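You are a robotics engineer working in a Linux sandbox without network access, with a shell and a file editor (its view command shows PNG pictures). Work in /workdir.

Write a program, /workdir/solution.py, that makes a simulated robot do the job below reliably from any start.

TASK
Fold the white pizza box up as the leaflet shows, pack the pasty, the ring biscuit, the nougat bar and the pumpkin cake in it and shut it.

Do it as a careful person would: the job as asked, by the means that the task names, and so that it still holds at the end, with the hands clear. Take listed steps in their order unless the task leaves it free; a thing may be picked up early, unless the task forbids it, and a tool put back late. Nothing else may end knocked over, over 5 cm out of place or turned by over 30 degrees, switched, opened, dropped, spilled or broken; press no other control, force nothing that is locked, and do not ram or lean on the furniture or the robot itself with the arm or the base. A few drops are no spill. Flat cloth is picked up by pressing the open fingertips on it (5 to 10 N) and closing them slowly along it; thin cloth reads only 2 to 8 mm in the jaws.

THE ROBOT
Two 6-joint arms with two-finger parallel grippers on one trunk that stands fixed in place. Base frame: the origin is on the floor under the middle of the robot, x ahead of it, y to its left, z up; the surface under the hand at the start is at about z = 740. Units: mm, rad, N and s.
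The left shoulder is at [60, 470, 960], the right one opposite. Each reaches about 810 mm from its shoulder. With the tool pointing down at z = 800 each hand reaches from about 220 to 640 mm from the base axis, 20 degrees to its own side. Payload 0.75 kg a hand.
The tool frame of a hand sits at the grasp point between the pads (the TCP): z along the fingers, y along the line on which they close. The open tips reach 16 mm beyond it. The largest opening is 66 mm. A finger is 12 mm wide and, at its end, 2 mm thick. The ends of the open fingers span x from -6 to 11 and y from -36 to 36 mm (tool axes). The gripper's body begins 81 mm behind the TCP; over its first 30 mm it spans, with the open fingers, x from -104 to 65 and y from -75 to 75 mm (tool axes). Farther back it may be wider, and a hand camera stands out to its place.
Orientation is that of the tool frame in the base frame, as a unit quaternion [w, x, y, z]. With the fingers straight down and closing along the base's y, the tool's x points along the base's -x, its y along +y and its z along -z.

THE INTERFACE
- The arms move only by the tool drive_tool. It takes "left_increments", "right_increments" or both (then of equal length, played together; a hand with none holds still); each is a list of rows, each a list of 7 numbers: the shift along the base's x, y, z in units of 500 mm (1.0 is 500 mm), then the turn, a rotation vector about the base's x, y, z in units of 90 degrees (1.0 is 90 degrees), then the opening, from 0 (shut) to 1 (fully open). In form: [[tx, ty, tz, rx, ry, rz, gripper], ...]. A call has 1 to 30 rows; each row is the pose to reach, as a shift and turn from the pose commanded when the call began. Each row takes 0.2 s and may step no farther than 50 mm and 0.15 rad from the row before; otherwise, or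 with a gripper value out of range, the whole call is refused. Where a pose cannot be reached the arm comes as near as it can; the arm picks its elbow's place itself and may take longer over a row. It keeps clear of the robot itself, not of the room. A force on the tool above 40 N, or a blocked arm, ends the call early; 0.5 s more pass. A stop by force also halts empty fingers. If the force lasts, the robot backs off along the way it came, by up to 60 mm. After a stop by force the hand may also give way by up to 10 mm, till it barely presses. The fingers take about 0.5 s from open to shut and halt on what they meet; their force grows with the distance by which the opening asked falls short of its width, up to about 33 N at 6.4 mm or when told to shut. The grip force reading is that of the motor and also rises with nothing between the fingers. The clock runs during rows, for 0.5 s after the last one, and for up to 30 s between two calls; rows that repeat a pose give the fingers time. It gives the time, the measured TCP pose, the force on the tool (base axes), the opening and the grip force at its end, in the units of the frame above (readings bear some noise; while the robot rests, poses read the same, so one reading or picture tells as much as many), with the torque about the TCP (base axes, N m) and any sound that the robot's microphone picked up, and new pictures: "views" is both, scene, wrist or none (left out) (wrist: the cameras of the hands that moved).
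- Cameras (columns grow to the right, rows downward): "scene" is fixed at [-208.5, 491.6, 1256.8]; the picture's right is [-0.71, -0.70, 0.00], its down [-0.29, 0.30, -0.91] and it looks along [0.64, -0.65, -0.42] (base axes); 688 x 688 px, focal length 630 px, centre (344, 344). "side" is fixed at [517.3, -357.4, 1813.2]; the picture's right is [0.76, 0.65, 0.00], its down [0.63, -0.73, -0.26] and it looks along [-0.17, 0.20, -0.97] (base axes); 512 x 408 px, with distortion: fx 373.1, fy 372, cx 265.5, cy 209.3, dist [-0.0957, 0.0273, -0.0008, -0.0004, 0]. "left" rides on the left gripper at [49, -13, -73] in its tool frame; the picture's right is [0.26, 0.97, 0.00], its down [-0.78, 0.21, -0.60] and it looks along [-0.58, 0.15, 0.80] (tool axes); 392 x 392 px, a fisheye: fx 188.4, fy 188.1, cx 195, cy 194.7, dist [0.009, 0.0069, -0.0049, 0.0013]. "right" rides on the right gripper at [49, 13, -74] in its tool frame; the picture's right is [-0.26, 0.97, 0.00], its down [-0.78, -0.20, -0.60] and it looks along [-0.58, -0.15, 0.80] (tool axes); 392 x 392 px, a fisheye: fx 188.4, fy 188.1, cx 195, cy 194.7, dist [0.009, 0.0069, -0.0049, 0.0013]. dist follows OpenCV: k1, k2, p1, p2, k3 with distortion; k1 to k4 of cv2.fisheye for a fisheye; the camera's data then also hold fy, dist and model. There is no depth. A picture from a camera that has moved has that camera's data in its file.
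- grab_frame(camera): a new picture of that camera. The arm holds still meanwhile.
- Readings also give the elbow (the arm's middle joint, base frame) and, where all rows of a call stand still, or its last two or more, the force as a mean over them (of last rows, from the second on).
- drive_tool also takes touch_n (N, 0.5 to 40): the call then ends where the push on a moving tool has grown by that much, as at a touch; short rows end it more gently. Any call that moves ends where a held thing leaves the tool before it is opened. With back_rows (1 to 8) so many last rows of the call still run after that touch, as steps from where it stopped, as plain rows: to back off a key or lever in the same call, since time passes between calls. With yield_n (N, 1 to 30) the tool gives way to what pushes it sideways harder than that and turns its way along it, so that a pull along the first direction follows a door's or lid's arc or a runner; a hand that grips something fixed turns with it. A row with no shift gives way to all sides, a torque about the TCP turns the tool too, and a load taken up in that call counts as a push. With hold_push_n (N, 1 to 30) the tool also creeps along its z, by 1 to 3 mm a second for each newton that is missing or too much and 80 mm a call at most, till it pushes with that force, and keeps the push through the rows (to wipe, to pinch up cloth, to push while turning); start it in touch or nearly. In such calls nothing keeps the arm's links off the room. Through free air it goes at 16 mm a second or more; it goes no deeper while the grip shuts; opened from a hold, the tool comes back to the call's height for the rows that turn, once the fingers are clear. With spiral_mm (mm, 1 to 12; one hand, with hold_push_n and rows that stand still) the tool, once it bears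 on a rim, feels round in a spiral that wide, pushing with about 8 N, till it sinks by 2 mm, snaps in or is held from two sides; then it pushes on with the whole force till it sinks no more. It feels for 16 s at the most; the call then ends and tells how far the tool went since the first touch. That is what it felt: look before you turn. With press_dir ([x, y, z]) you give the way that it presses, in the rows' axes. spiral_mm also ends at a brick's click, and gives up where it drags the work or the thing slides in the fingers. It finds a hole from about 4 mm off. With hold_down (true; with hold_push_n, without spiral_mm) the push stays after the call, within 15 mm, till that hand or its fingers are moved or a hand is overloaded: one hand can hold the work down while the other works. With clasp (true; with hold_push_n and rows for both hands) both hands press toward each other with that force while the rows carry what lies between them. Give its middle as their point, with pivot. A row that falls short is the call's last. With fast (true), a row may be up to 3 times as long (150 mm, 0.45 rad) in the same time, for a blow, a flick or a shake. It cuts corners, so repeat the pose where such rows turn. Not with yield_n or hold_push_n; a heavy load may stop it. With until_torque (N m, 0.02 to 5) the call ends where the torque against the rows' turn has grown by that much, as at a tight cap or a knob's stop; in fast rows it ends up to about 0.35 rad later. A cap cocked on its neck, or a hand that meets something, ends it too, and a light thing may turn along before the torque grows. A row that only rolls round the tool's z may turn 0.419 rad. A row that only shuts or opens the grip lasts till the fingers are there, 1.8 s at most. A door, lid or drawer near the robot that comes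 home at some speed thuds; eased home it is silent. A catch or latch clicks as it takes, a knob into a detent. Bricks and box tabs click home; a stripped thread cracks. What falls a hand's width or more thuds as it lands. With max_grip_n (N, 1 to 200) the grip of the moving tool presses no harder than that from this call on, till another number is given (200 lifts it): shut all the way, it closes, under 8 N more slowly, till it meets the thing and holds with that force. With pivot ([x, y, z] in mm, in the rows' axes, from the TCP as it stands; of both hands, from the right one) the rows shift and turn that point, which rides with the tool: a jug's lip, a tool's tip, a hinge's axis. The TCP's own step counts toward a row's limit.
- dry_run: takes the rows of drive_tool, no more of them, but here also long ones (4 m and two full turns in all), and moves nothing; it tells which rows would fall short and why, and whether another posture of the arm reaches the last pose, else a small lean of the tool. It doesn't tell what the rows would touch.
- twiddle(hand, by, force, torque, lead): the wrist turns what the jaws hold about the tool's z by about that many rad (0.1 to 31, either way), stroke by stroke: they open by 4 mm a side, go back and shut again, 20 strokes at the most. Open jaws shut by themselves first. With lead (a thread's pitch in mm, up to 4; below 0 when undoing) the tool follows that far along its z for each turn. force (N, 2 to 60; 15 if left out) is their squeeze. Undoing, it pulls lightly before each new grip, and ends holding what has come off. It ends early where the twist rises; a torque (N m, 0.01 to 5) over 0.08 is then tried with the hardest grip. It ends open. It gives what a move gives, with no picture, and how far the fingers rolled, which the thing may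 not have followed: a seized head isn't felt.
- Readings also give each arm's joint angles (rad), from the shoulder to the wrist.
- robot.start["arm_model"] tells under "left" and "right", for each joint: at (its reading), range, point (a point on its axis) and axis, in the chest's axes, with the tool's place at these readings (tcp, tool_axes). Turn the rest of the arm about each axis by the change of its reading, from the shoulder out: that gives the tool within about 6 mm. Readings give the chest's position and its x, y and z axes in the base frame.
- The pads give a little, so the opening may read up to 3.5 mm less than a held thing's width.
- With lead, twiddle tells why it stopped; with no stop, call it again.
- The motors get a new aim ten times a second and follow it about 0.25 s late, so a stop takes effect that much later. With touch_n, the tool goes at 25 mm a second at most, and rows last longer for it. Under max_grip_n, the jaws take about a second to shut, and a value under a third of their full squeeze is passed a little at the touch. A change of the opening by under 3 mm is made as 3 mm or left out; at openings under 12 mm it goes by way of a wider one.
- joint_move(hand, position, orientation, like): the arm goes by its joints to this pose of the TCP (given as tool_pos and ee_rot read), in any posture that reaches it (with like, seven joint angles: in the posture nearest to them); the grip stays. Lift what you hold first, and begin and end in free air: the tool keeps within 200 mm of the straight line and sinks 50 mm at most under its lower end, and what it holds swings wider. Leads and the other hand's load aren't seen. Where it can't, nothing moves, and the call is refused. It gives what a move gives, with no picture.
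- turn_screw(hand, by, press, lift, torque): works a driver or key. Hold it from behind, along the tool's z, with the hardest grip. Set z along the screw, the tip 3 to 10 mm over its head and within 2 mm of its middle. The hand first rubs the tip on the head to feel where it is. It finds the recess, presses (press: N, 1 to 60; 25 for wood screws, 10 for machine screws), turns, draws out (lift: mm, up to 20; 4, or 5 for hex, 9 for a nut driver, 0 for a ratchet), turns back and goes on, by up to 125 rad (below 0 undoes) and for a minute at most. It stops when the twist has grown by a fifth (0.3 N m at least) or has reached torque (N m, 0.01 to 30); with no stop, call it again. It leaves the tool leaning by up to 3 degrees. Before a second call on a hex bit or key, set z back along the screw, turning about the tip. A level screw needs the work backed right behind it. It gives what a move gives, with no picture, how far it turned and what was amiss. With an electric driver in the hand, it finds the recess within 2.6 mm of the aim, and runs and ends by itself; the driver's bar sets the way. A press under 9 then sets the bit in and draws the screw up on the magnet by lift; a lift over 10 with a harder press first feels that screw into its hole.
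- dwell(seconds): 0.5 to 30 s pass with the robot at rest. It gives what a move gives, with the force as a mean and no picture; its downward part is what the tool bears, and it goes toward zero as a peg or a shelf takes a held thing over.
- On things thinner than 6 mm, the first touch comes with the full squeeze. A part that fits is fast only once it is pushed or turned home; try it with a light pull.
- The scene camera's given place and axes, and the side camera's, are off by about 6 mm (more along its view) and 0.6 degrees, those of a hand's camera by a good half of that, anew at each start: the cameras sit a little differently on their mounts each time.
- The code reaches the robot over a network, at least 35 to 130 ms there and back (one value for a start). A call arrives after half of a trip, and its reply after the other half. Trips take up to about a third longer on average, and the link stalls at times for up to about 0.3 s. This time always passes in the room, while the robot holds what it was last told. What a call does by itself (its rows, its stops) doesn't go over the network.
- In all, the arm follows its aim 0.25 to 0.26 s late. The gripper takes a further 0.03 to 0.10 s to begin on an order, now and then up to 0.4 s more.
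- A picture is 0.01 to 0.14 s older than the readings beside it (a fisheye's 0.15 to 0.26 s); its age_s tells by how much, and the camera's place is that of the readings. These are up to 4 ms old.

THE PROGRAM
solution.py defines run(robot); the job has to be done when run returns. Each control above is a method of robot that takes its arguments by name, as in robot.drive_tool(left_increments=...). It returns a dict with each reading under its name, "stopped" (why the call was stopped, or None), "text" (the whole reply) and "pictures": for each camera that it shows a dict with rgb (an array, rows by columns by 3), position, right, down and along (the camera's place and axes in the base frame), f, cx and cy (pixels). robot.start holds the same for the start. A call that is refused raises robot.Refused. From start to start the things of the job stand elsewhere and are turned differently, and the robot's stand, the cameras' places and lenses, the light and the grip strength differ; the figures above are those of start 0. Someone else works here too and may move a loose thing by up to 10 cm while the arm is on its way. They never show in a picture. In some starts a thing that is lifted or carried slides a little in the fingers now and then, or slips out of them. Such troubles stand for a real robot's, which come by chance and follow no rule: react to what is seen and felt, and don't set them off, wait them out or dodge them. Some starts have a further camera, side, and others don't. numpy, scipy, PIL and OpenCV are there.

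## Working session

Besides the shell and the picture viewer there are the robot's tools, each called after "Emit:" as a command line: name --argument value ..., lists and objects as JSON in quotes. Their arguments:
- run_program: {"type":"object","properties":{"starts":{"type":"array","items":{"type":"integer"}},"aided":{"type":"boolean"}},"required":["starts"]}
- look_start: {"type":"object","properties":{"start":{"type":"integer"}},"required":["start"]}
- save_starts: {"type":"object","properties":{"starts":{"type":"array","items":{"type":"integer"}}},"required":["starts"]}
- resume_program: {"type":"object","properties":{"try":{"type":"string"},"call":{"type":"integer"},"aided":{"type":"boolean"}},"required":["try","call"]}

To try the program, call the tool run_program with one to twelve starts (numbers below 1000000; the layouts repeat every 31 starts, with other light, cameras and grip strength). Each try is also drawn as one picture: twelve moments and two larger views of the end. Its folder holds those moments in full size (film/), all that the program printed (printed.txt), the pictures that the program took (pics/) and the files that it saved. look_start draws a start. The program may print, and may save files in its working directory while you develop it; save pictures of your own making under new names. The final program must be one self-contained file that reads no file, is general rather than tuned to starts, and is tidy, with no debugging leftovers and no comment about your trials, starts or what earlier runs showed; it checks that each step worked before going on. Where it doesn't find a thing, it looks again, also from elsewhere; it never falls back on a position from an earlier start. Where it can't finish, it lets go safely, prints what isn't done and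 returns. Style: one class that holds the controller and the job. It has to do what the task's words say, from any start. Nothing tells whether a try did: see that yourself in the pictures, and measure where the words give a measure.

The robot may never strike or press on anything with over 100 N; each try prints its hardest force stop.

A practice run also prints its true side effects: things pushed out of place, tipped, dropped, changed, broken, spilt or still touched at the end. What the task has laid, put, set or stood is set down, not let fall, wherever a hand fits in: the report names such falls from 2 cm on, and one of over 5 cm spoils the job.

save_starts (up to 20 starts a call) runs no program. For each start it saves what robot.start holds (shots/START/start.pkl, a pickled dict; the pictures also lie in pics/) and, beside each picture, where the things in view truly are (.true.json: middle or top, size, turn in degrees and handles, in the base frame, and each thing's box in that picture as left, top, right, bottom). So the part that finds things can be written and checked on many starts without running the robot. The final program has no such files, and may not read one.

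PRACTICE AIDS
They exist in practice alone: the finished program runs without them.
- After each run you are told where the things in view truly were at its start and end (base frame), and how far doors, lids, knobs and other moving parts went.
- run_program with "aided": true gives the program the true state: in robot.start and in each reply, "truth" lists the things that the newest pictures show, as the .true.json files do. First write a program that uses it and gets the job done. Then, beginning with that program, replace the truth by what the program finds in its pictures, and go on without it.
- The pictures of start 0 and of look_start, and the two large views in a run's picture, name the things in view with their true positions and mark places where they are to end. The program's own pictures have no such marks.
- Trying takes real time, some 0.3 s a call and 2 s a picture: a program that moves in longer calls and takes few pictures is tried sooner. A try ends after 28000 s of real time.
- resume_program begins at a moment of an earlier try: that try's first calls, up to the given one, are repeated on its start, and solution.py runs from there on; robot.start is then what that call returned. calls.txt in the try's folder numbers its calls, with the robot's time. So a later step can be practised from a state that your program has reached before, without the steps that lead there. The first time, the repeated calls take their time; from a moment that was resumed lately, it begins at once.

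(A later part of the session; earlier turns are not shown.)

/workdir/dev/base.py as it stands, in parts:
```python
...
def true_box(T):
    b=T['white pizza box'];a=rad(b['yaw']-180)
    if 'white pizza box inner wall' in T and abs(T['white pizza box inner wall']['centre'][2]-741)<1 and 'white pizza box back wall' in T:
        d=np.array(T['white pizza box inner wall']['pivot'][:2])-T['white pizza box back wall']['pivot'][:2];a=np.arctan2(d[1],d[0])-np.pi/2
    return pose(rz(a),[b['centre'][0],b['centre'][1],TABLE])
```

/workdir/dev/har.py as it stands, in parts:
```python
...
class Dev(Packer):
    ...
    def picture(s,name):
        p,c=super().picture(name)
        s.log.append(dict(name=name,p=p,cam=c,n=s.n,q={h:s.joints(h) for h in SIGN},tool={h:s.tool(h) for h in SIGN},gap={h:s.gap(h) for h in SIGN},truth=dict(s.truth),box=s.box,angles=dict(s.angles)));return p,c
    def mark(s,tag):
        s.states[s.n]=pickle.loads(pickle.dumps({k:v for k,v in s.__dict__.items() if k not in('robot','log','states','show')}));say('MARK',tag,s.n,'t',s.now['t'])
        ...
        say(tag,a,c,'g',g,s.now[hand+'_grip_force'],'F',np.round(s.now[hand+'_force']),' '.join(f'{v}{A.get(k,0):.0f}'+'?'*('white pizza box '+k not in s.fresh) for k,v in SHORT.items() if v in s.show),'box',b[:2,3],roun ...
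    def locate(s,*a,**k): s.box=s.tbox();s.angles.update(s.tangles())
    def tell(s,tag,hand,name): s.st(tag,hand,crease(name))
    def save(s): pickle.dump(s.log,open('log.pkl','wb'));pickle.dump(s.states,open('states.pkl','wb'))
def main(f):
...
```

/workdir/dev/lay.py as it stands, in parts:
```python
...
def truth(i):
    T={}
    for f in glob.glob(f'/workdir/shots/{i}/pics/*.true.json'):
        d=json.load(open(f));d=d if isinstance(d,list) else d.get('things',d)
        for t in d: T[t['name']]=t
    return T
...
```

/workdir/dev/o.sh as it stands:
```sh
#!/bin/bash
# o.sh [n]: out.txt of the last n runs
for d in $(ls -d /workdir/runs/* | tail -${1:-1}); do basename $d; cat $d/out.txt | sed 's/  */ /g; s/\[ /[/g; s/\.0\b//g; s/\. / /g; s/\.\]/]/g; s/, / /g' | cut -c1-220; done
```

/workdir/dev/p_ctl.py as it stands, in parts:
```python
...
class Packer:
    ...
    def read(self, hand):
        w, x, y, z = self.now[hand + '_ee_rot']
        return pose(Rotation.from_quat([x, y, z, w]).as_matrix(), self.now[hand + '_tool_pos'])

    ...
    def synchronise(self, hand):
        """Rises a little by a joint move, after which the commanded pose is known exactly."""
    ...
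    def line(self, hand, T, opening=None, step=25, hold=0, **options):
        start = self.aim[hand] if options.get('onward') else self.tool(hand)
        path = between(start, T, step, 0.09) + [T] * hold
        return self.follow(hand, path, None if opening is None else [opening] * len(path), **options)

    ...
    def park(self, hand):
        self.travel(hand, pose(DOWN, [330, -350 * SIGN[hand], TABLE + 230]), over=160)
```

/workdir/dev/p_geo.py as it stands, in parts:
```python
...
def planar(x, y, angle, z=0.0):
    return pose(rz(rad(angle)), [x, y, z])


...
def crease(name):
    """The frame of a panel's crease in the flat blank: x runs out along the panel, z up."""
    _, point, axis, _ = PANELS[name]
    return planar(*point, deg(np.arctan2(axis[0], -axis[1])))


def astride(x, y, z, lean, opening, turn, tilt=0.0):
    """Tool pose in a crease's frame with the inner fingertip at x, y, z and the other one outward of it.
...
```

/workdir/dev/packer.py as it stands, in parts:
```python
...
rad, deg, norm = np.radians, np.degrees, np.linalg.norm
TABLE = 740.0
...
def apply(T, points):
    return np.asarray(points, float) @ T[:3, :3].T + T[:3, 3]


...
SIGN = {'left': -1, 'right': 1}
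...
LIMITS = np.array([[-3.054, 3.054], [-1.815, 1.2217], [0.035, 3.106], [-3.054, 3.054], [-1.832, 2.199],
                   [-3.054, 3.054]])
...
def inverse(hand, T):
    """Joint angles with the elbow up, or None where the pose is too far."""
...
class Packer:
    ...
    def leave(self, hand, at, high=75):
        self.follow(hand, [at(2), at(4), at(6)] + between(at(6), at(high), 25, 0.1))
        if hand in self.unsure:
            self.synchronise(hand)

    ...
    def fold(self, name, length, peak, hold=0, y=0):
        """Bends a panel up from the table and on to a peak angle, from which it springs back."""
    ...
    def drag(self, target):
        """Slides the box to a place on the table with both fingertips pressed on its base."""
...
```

View /workdir/dev/l1.png

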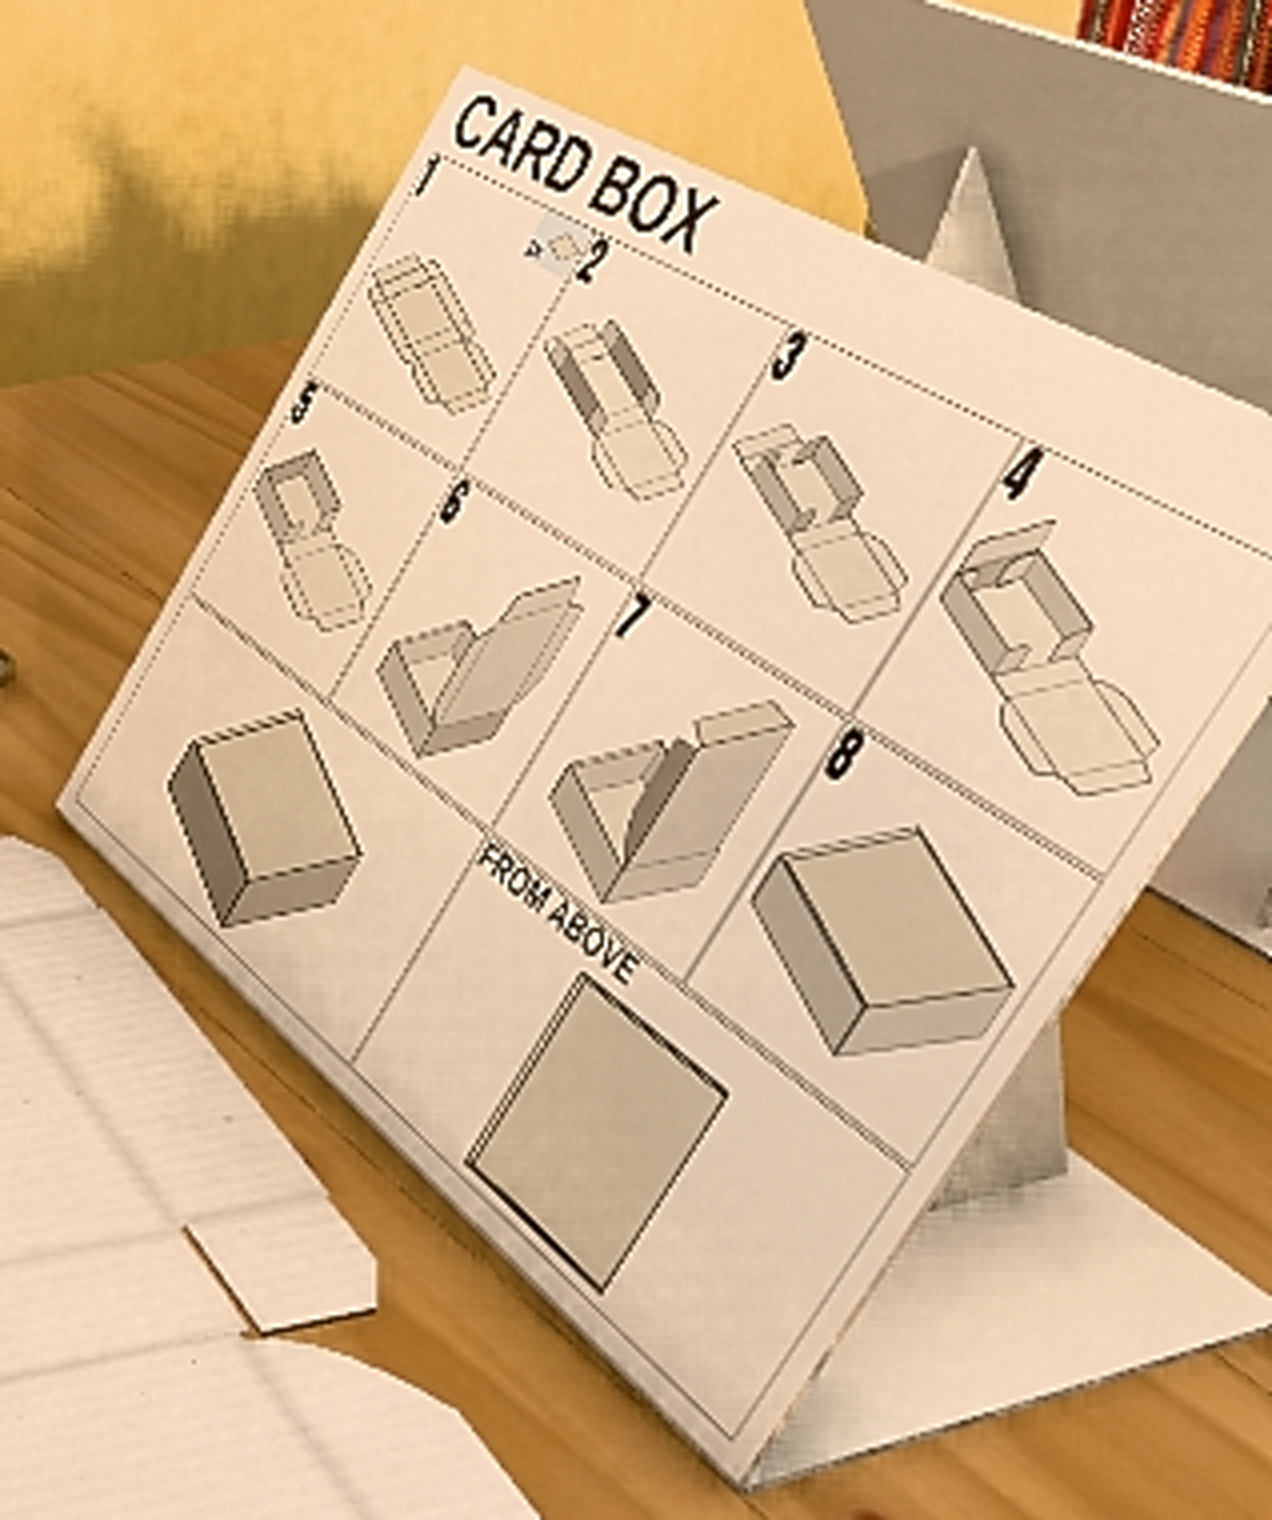

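```bash
cd /workdir; cat > solution.py <<'E'
import sys; sys.path.insert(0,'/workdir/dev')
from har import *
@main
def run(robot):
    c=Dev(robot,('072_start1',266));h='right';c.show=('F','A','B','Lw','Rw','P','L','K');name='front wall';KF=crease(name)
    c.locate();K=c.box@KF;turn=1 if (K@astride(0,0,0,0,0,1))[0,0]<0 else -1
    R=lambda g,z:K@astride(-2-g/2,-45,2+z,0,g,turn)
    c.line(h,R(30,1),30,hold=2,onward=True);c.leave(h,partial(R,30));c.tell('free',h,name);c.picture('right');c.mark('locked')
    c.synchronise('left');c.park('left')
    c.locate();c.drag(planar(405,-215,4,TABLE));c.picture('right');c.mark('moved')
    c.fold('left lid wing',43.9,150,4);c.picture('right');c.mark('Lw')
    c.fold('right lid wing',43.9,150,4);c.picture('right');c.mark('Rw')
    c.fold('lid flap',42,160,4);c.picture('right');c.mark('P');c.tell('end',h,name)
E
python3 - <<'E'
s=open('/workdir/dev/har.py').read()
s=s.replace("    def locate(s,*a,**k): s.box","    def locate(s,*a,**k):\n        if a and a[0] in SIGN and s.snap: s.picture(a[0])\n        s.box").replace("    show=()\n","    show=();snap=True\n")
open('/workdir/dev/har.py','w').write(s)
E
```

```text
(no output)
```

Emit:
resume_program --try "072_start1" --call 266 --aided true

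```text
start 1: the program ran to its end; ended at 583 s after 14 calls; force stops 0; side effects: none; picture: runs/073_start1/film.png
truly, at the start (base frame, mm): white pizza box middle [369.0, -197.0, 741.0], turned 172.0 degrees; pasty middle [497.0, 80.0, 754.0], turned -160.0 degrees; white pizza box inside top [369.0, -199.0, 742.0], turned 172.0 degrees; ring biscuit middle [487.0, 157.0, 753.0], turned -164.0 degrees; nougat bar middle [452.0, 218.0, 753.0], turned -167.0 degrees; pumpkin cake middle [446.0, 276.0, 754.0], turned -162.0 degrees; white pizza box front wall middle [385.0, -77.0, 741.0], turned to -0.0 degrees (shut 90.0, open 0.0); white pizza box wall top middle [389.0, -49.0, 741.0], turned to -0.0 degrees (shut 90.0, open 0.0); white pizza box right front ear middle [270.0, -61.0, 741.0], turned to -0.0 degrees (shut 90.0, open 0.0); white pizza box inner wall middle [393.0, -22.0, 741.0], turned to 0.0 degrees (shut 90.0, open 0.0); baking sheet middle [470.0, 175.0, 744.0], turned -164.0 degrees; white pizza box right side middle [253.0, -181.0, 741.0], turned to 0.0 degrees (shut 90.0, open 0.0); white pizza box left front ear middle [501.0, -92.0, 741.0], turned to -0.0 degrees (shut 90.0, open 0.0); white pizza box left side middle [484.0, -213.0, 741.0], turned to 0.0 degrees (shut 90.0, open 0.0); white pizza box back wall middle [352.0, -317.0, 741.0], turned to -0.0 degrees (shut 90.0, open 0.0); white pizza box right back ear middle [237.0, -301.0, 741.0], turned to 0.0 degrees (shut 90.0, open 0.0)
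truly, at the end (base frame, mm): white pizza box middle [402.0, -219.0, 741.0], turned 176.0 degrees; pasty middle [497.0, 80.0, 754.0], turned -160.0 degrees; white pizza box inside top [402.0, -220.0, 743.0], turned 176.0 degrees; ring biscuit middle [487.0, 157.0, 753.0], turned -164.0 degrees; nougat bar middle [452.0, 218.0, 753.0], turned -167.0 degrees; pumpkin cake middle [446.0, 276.0, 754.0], turned -162.0 degrees; white pizza box left back ear middle [460.0, -320.0, 767.0], turned to 79.3 degrees (shut 90.0, open 0.0); white pizza box left side middle [493.0, -225.0, 767.0], turned to 89.0 degrees (shut 90.0, open 0.0); white pizza box right back ear middle [331.0, -315.0, 767.0], turned to 74.4 degrees (shut 90.0, open 0.0); white pizza box right side middle [310.0, -213.0, 767.0], turned to 89.0 degrees (shut 90.0, open 0.0); white pizza box back wall middle [394.0, -340.0, 741.0], turned to -0.0 degrees (shut 90.0, open 0.0); white pizza box wall top middle [408.0, -126.0, 792.0], turned to 83.7 degrees (shut 90.0, open 0.0); white pizza box inner wall middle [407.0, -129.0, 768.0], turned to 95.4 degrees (shut 90.0, open 0.0); white pizza box front wall middle [408.0, -123.0, 767.0], turned to 89.5 degrees (shut 90.0, open 0.0); white pizza box right front ear middle [345.0, -122.0, 767.0], turned to 89.6 degrees (shut 90.0, open 0.0); box leaflet middle [626.0, -268.0, 873.0], turned -93.0 degrees
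truly, parts that move: white pizza box front wall turns from 90 (shut) to 0 (open) degrees: -0 at the start, -0 to 90.6 on the way, 89.5 at the end; white pizza box wall top turns from 90 (shut) to 0 (open) degrees: -0 at the start, -0 to 96.1 on the way, 83.7 at the end; white pizza box right front ear turns from 90 (shut) to 0 (open) degrees: -0 at the start, -0 to 89.6 on the way, 89.6 at the end; white pizza box inner wall turns from 90 (shut) to 0 (open) degrees: 0 at the start, 0 to 106.1 on the way, 95.4 at the end; white pizza box right side turns from 90 (shut) to 0 (open) degrees: 0 at the start, 0 to 89.9 on the way, 89 at the end; white pizza box left front ear turns from 90 (shut) to 0 (open) degrees: -0 at the start, -0 to -0 on the way, -0 at the end; white pizza box left side turns from 90 (shut) to 0 (open) degrees: 0 at the start, 0 to 89.9 on the way, 89 at the end; white pizza box back wall turns from 90 (shut) to 0 (open) degrees: -0 at the start, -3 to 0.1 on the way, -0 at the end
```

```bash
cd /workdir; dev/o.sh | sed 's/F9.?* A8.?* B9.?*//'
```

```text
073_start1
free [-20 -42.6 74.4] [10.1 -42.7 73.8] g 30.1 0.1 F [-3 -2 -0]  K-0 L0? Lw0? Rw0? P0? box [376.2 -241 ] -5
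MARK locked 270 t 559.7
MARK moved 280 t 583
ceback (most recent call last):
 File "/workdir/dev/har.py" line 55 in run
 try: f(robot)
 ~^^^^^^^
 File "solution.py" line 11 in run
 c.fold('left lid wing',43.9,150,4);c.picture('right');c.mark('Lw')
 ~~~~~~^^^^^^^^^^^^^^^^^^^^^^^^^^^^
 File "/workdir/dev/packer.py" line 820 in fold
 turn = self.best_turn(hand lambda turn: [self.straddle(name 12 y turn)(lean 50) for lean in (-2 25 52)])
 File "/workdir/dev/packer.py" line 736 in best_turn
 raise Trouble(f'the {hand} hand can not reach its work')
packer.Trouble: the right hand can not reach its work
```

```bash
cd /workdir; cat > dev/t8.py <<'E'
from packer import *
BODY=np.array([[x,y,z] for x in(-104,65) for y in(-75,75) for z in(-81,-111)],float)
def ok(hand,path):
    qs=[inverse(hand,T) for T in path]
    if any(q is None for q in qs): return False
    qs=np.array(qs)
    if not((qs>LIMITS[:,0]+.12)&(qs<LIMITS[:,1]-.12)).all() or qs[:,2].min()<.45 or np.ptp(qs[:,5])>3.3 or np.abs(np.diff(qs[:,5])).max()>2.5: return False
    if qs[:,4].min()<rad(11): return False
    for T in path:
        b=apply(T,BODY)
        if ((b[:,0]<190)&(b[:,2]<870)).any(): return False
    return True
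def fold(name):
    return lambda B,t:[('right',[B@crease(name)@astride(-a,0,2,r,g,t) for a,r,g in((12,-2,66),(15,10,60),(20,20,50),(25,28,50),(30,36,40),(40,44,30),(45,52,20))])]
def ear(su,sv):
    return lambda B,t:[('right',[B@planar(su*37.3,sv*132.8,90-su*(90+sv*s))@astride(0,0,2,3.5,g,t) for s,g in((-5,66),(-20,48),(30,14),(72,64))])]
def roll(B,t):
    K=B@crease('front wall');t=1 if (K@astride(0,0,0,0,0,1))[0,0]<0 else -1
    return [('right',[K@astride(-32,-45,z,r,g,t) for r,g,z in((-1,66,100),(-6,10,2),(22,60,2),(45,55,2))]),('left',[K@astride(x,50,z,-30,g,-t,15) for x,z,g in((-48,84,66),(-48,35,66),(-23,14,29))])]
OPS={'a':fold('left side'),'b':fold('right side'),'c':ear(1,1),'d':ear(-1,1),'e':ear(1,-1),'f':ear(-1,-1),'g':fold('wall top'),'h':fold('front wall'),'i':roll,'j':fold('left lid wing'),'k':fold('right lid wing'),'l':fold('lid flap')}
for a in(-30,-20,-10,0,10,20,30):
    print('heading',a,'  x=',*[f'{x:<9d}' for x in range(340,501,20)])
    for y in range(-100,-321,-30):
        print(f'{y:15d}',*[f"{''.join(k for k,f in OPS.items() if not any(all(ok(h,p) for h,p in f(planar(x,y,a,TABLE),t)) for t in(1,-1))) or '.':9s}" for x in range(340,501,20)])
E
cd dev; python3 t8.py
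```

```text
heading -30   x= 340       360       380       400       420       440       460       480       500      
           -100 bcdfghjkl bcdfghjkl bcdfghijkl cdfghijkl bcdghijkl bcdghikl  abcdghik  abcdghik  abcdghik 
           -130 bcfghijkl bcdfghijkl bcdfghijkl cdfghijkl cdghijkl  bcdghikl  bcdghik   abcdghik  abcdghik 
           -160 bfghijkl  bfghijkl  bcfghijkl cdfgijkl  cdghijkl  cdghikl   bcdghik   abcdghik  abcdghik 
           -190 bfgijkl   bfgijkl   bfgijkl   cfgijkl   cgijkl    cdghikl   bcdghik   bcdghik   abcdghik 
           -220 bfgijkl   bfijkl    bfijkl    fgijkl    cgijkl    cgikl     cdghik    bcdghik   bcdghik  
           -250 bfijkl    bfijkl    bfijkl    fijkl     gijkl     cgikl     cgik      cghik     bcdghik  
           -280 bfijkl    bfijkl    bfijkl    fijkl     ijkl      ijkl      cgik      cgik      bcghik   
           -310 bfijkl    bfijkl    bfijkl    fijkl     ijkl      ijkl      ik        cgijk     bcgijk   
heading -20   x= 340       360       380       400       420       440       460       480       500      
           -100 bcdfghijkl bcdfghijkl bcdfghijkl bcdghik   bcdghik   abcdghik  abcdghik  abcdghi   abcdghi  
           -130 bcfgijkl  bcfgijkl  bcdfghijkl cdghik    bcdghik   bcdghik   abcdghik  abcdghi   abcdghi  
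           -160 bfgijkl   bfgijkl   bcfgijkl  cgik      cdghik    bcdghik   bcdghik   abcdghi   abcdghi  
           -190 bfijkl    bfijkl    bfgijkl   cgik      cgik      cgik      bcdghik   abcdghi   abcdghi  
           -220 bfjkl     bfjkl     bfjkl     ijk       cgik      cgik      bcgik     bcdghi    abcdghi  
           -250 bfjkl     bfijkl    bfijkl    ijk       ijk       gijk      cgijk     bcgij     abcghij  
           -280 bfijkl    bfijkl    bfijkl    ijk       ijk       ijk       cijk      bcgij     bcgij    
           -310 bfijkl    bfijkl    bfijkl    ijk       ijk       ijk       ijk       cij       bcgij    
heading -10   x= 340       360       380       400       420       440       460       480       500      
           -100 bcdfgik   bcdghik   bcdghik   bcdghik   abcdghik  abcdghi   abcdghi   abcdghi   abcdghi  
           -130 bcdfgik   bcgik     bcgik     bcdghik   bcdghik   abcdghi   abcdghi   abcdghi   abcdghi  
           -160 bdfijk    bgik      bcgk      cgk       bcgk      bcdghi    abcdghi   abcdghi   abcdghi  
           -190 bdfijk    bijk      bjk       cgjk      cgjk      bcgj      bcghij    abcdghi   abcdghi  
           -220 bdfijk    bijk      bjk       jk        jk        cgij      bcgij     abcgij    abcghij  
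           -250 bdfijk    bijk      bijk      ijk       ijk       ij        bcgij     bcgij     abcgij   
           -280 bdfijk    bijk      bijk      ijk       ijk       ij        ij        bcij      abcgij   
           -310 bfijk     bijk      bijk      ijk       ijk       ij        ij        bij       bcij     
heading 0   x= 340       360       380       400       420       440       460       480       500      
           -100 bcdfgik   bcgik     bcdghi    abcdghi   abcdghi   abcdghi   abcdghi   abcdghik  abcdghik 
           -130 bcdfgijk  bcgijk    bcgj      bcgj      abcghij   abcdghi   abcdghij  abcdghijk abcdghijk
           -160 bdfijk    bijk      bcgj      bcgj      bcgj      abcgij    abcghij   abcdghij  abcdghijk
           -190 bdfijk    bijk      bj        j         bcj       bcgj      abcgj     abcghij   abcghijk 
           -220 bdfijk    bijk      bj        j         j         bcij      bcgij     abcgij    abcgijk  
           -250 bdfijk    bijk      bij       ij        ij        ij        bij       abcij     abcgijk  
           -280 bdfijk    bijk      bij       ij        ij        ij        bij       bij       abcijk   
           -310 bdfijk    bijk      bij       ij        ij        ij        ij        bij       abijk    
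heading 10   x= 340       360       380       400       420       440       460       480       500      
           -100 bcdgijk   bcgij     abcgij    abcghij   abcdghij  abcdghijk abcdghijk abcdghijk abcdghijk
           -130 bdijk     bcij      bcgij     abcgj     abcgij    abcghijk  abcghijk  abcdghijk abcdghijk
           -160 bdijk     bij       bij       bcj       abcgj     abcgjk    abcgijk   abcghijk  abcdghijk
           -190 bdijk     bij       bij       j         bj        abcj      abcgjk    abcgijk   abcghijk 
           -220 bdijk     bij       bij       j         j         bij       abcijk    abcijk    abcgijk  
           -250 bdijk     bij       bij       ij        ij        bij       bijk      abijk     abcijk   
           -280 bdijk     bij       bij       ij        i         ij        abijk     abijk     abijk    
           -310 abdik     abi       abi       ai        i         ai        aik       abik      abijk    
heading 20   x= 340       360       380       400       420       440       460       480       500      
           -100 bcdij     abcdgij   abcdgijk  abcgijk   abcghijk  abcghijk  abcdghijk abcdghijk abcdeghijk
           -130 bdij      bdij      bcdij     abcijk    abcgijk   abcgijk   abcghijk  abcghijk  abcdeghijk
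           -160 bdij      bdij      bdij      bijk      abcijk    abcjk     abcgijk   abcgijk   abcghijk 
           -190 bdij      bdij      bdij      bij       bijk      abjk      abcjk     abcijk    abcgijk  
           -220 bdij      bdij      bdi       i         abik      abik      abijk     abcijk    abcijk   
           -250 abdi      abdi      abdi      ai        aik       abik      abijk     abijk     abijk    
           -280 abdi      abdi      abdi      ai        aik       aik       abijk     abijk     abijkl   
           -310 abdi      abdi      abdi      ai        aik       aik       aijk      abijk     abijkl   
heading 30   x= 340       360       380       400       420       440       460       480       500      
           -100 bcdghijk  abcdgijk  abcdijk   abcdijk   abcgijk   abcgijk   abceghijkl abceghijkl abcdeghijkl
           -130 bcdghij   bdgijk    abdijk    abcdijk   abcijk    abcijk    abcgijk   abcegijkl abceghijkl
           -160 bcdghi    abdgijk   abdik     abdijk    abijk     abijk     abcjk     abcijkl   abcegijkl
           -190 bcdghi    abdgi     abdik     abdik     abijk     abijk     abijk     abcijkl   abceijkl 
           -220 abcdghi   abdgi     abdik     adik      abijk     abijk     abijkl    abijkl    abijkl   
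           -250 abcdghi   abdgi     abdi      adik      aijk      abijk     abijkl    abijkl    abijkl   
           -280 abcdghi   abdgi     abdi      adik      aik       aijk      abijkl    abijkl    abijkl   
           -310 abcdghi   abdgi     abdi      adik      aik       aijk      aijkl     abijkl    abijkl   
```

```bash
cd /workdir; cat dev/lay.py; cd dev; python3 lay.py; ls -t *.png | head -3
```

```text
import sys,json,glob; sys.path.insert(0,'/workdir/dev')
from base import *
def truth(i):
    T={}
    for f in glob.glob(f'/workdir/shots/{i}/pics/*.true.json'):
        d=json.load(open(f));d=d if isinstance(d,list) else d.get('things',d)
        for t in d: T[t['name']]=t
    return T
if __name__=='__main__':
    W=np.full((4*400,8*300,3),255,np.uint8);names=set()
    for i in range(31):
        T=truth(i);names|=set(T);im=np.full((400,300,3),255,np.uint8);P=lambda p:np.int32(np.c_[(np.array(p)[:,0]-50)/3,(500-np.array(p)[:,1])/3])
        B=true_box(T)
        for n in NAMES: cv2.polylines(im,[P(app(B,np.c_[PANELS[n][3],np.zeros(len(PANELS[n][3]))]))],True,(0,0,0))
        for n,t in T.items():
            if 'pizza' in n: continue
            a,b=t['size'][:2];Q=np.array([[a,b,0],[-a,b,0],[-a,-b,0],[a,-b,0]])/2
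            cv2.polylines(im,[P(app(pose(rz(rad(t['yaw'])),t['centre']),Q))],True,(0,0,255) if 'leaf' in n else (255,0,0))
        cv2.circle(im,tuple(map(int,P([[60,470]])[0])),int(700/3),(0,180,0));cv2.circle(im,tuple(map(int,P([[60,-470]])[0])),200,(0,180,180));cv2.line(im,(38,0),(38,400),(150,150,150))
        cv2.putText(im,str(i),(200,20),0,.7,(0,0,0),2);cv2.rectangle(im,(0,0),(299,399),(0,0,0));W[i//8*400:i//8*400+400,i%8*300:i%8*300+300]=im
    cv2.imwrite('dev/m1.png',cv2.resize(W,None,fx=.8,fy=.8,interpolation=cv2.INTER_AREA));print([n for n in names if 'pizza' not in n])
['box leaflet', 'baking sheet', 'nougat bar', 'pumpkin cake', 'ring biscuit', 'pasty']
m1.png
m2.png
l1.png
```

```bash
cd /workdir; python3 dev/lay.py; python3 - <<'E'
import sys; sys.path.insert(0,'/workdir/dev')
from lay import *
for i in range(31):
    T=truth(i);B=true_box(T);l=T.get('box leaflet');t=T['baking sheet']
    print(i,B[:2,3].round(),round(np.degrees(np.arctan2(B[1,0],B[0,0]))),'leaf',l and (l['centre'][:2],l['yaw']),'tray',t['centre'][:2],t['yaw'])
E
```

```text
['baking sheet', 'nougat bar', 'box leaflet', 'ring biscuit', 'pumpkin cake', 'pasty']Traceback (most recent call last):
  File "<stdin>", line 4, in <module>
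KeyError: 'baking sheet'
```

View /workdir/dev/m1.png

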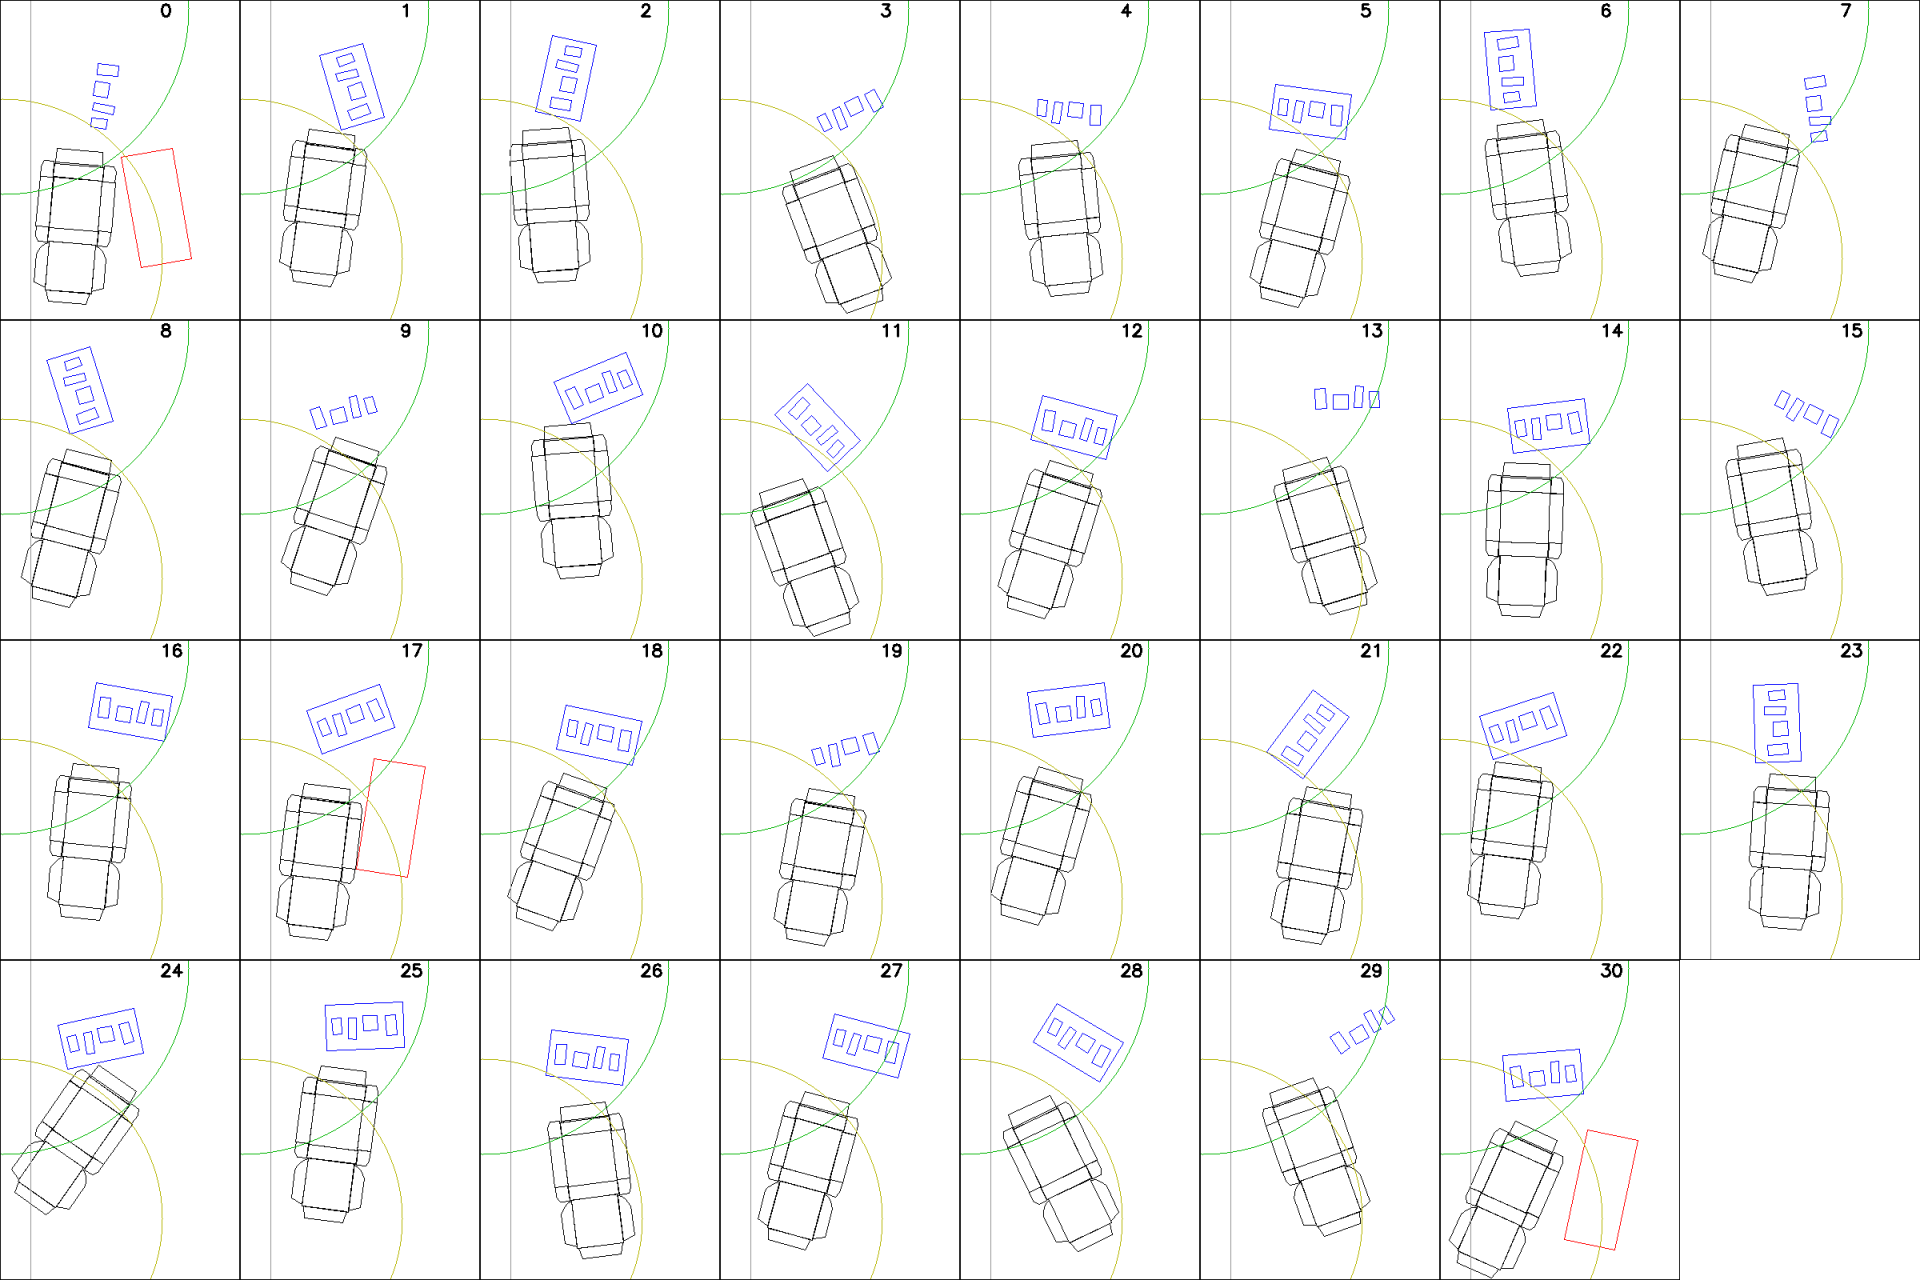

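```bash
cd /workdir; ls; ls dev; wc -l dev/p_*.py dev/har.py
```

```text
dev
pics
runs
shots
solution.py
start0
__pycache__
base.py
build.sh
cam.py
ctl.py
exp.py
geo.py
har.py
id_004_start1.pkl
id_004_start4.pkl
kin.py
l1.png
lay.py
m1.png
m2.png
m3.png
mont.py
o.sh
ops.py
p_ctl.py
p_geo.py
p_job.py
p_see.py
packer.py
show.py
summ.py
t1.py
t2.py
t3.py
t4.py
t5.py
t6.py
t7.py
t8.py
v.py
  179 dev/p_ctl.py
  435 dev/p_geo.py
  211 dev/p_job.py
  114 dev/p_see.py
   67 dev/har.py
 1006 total
```

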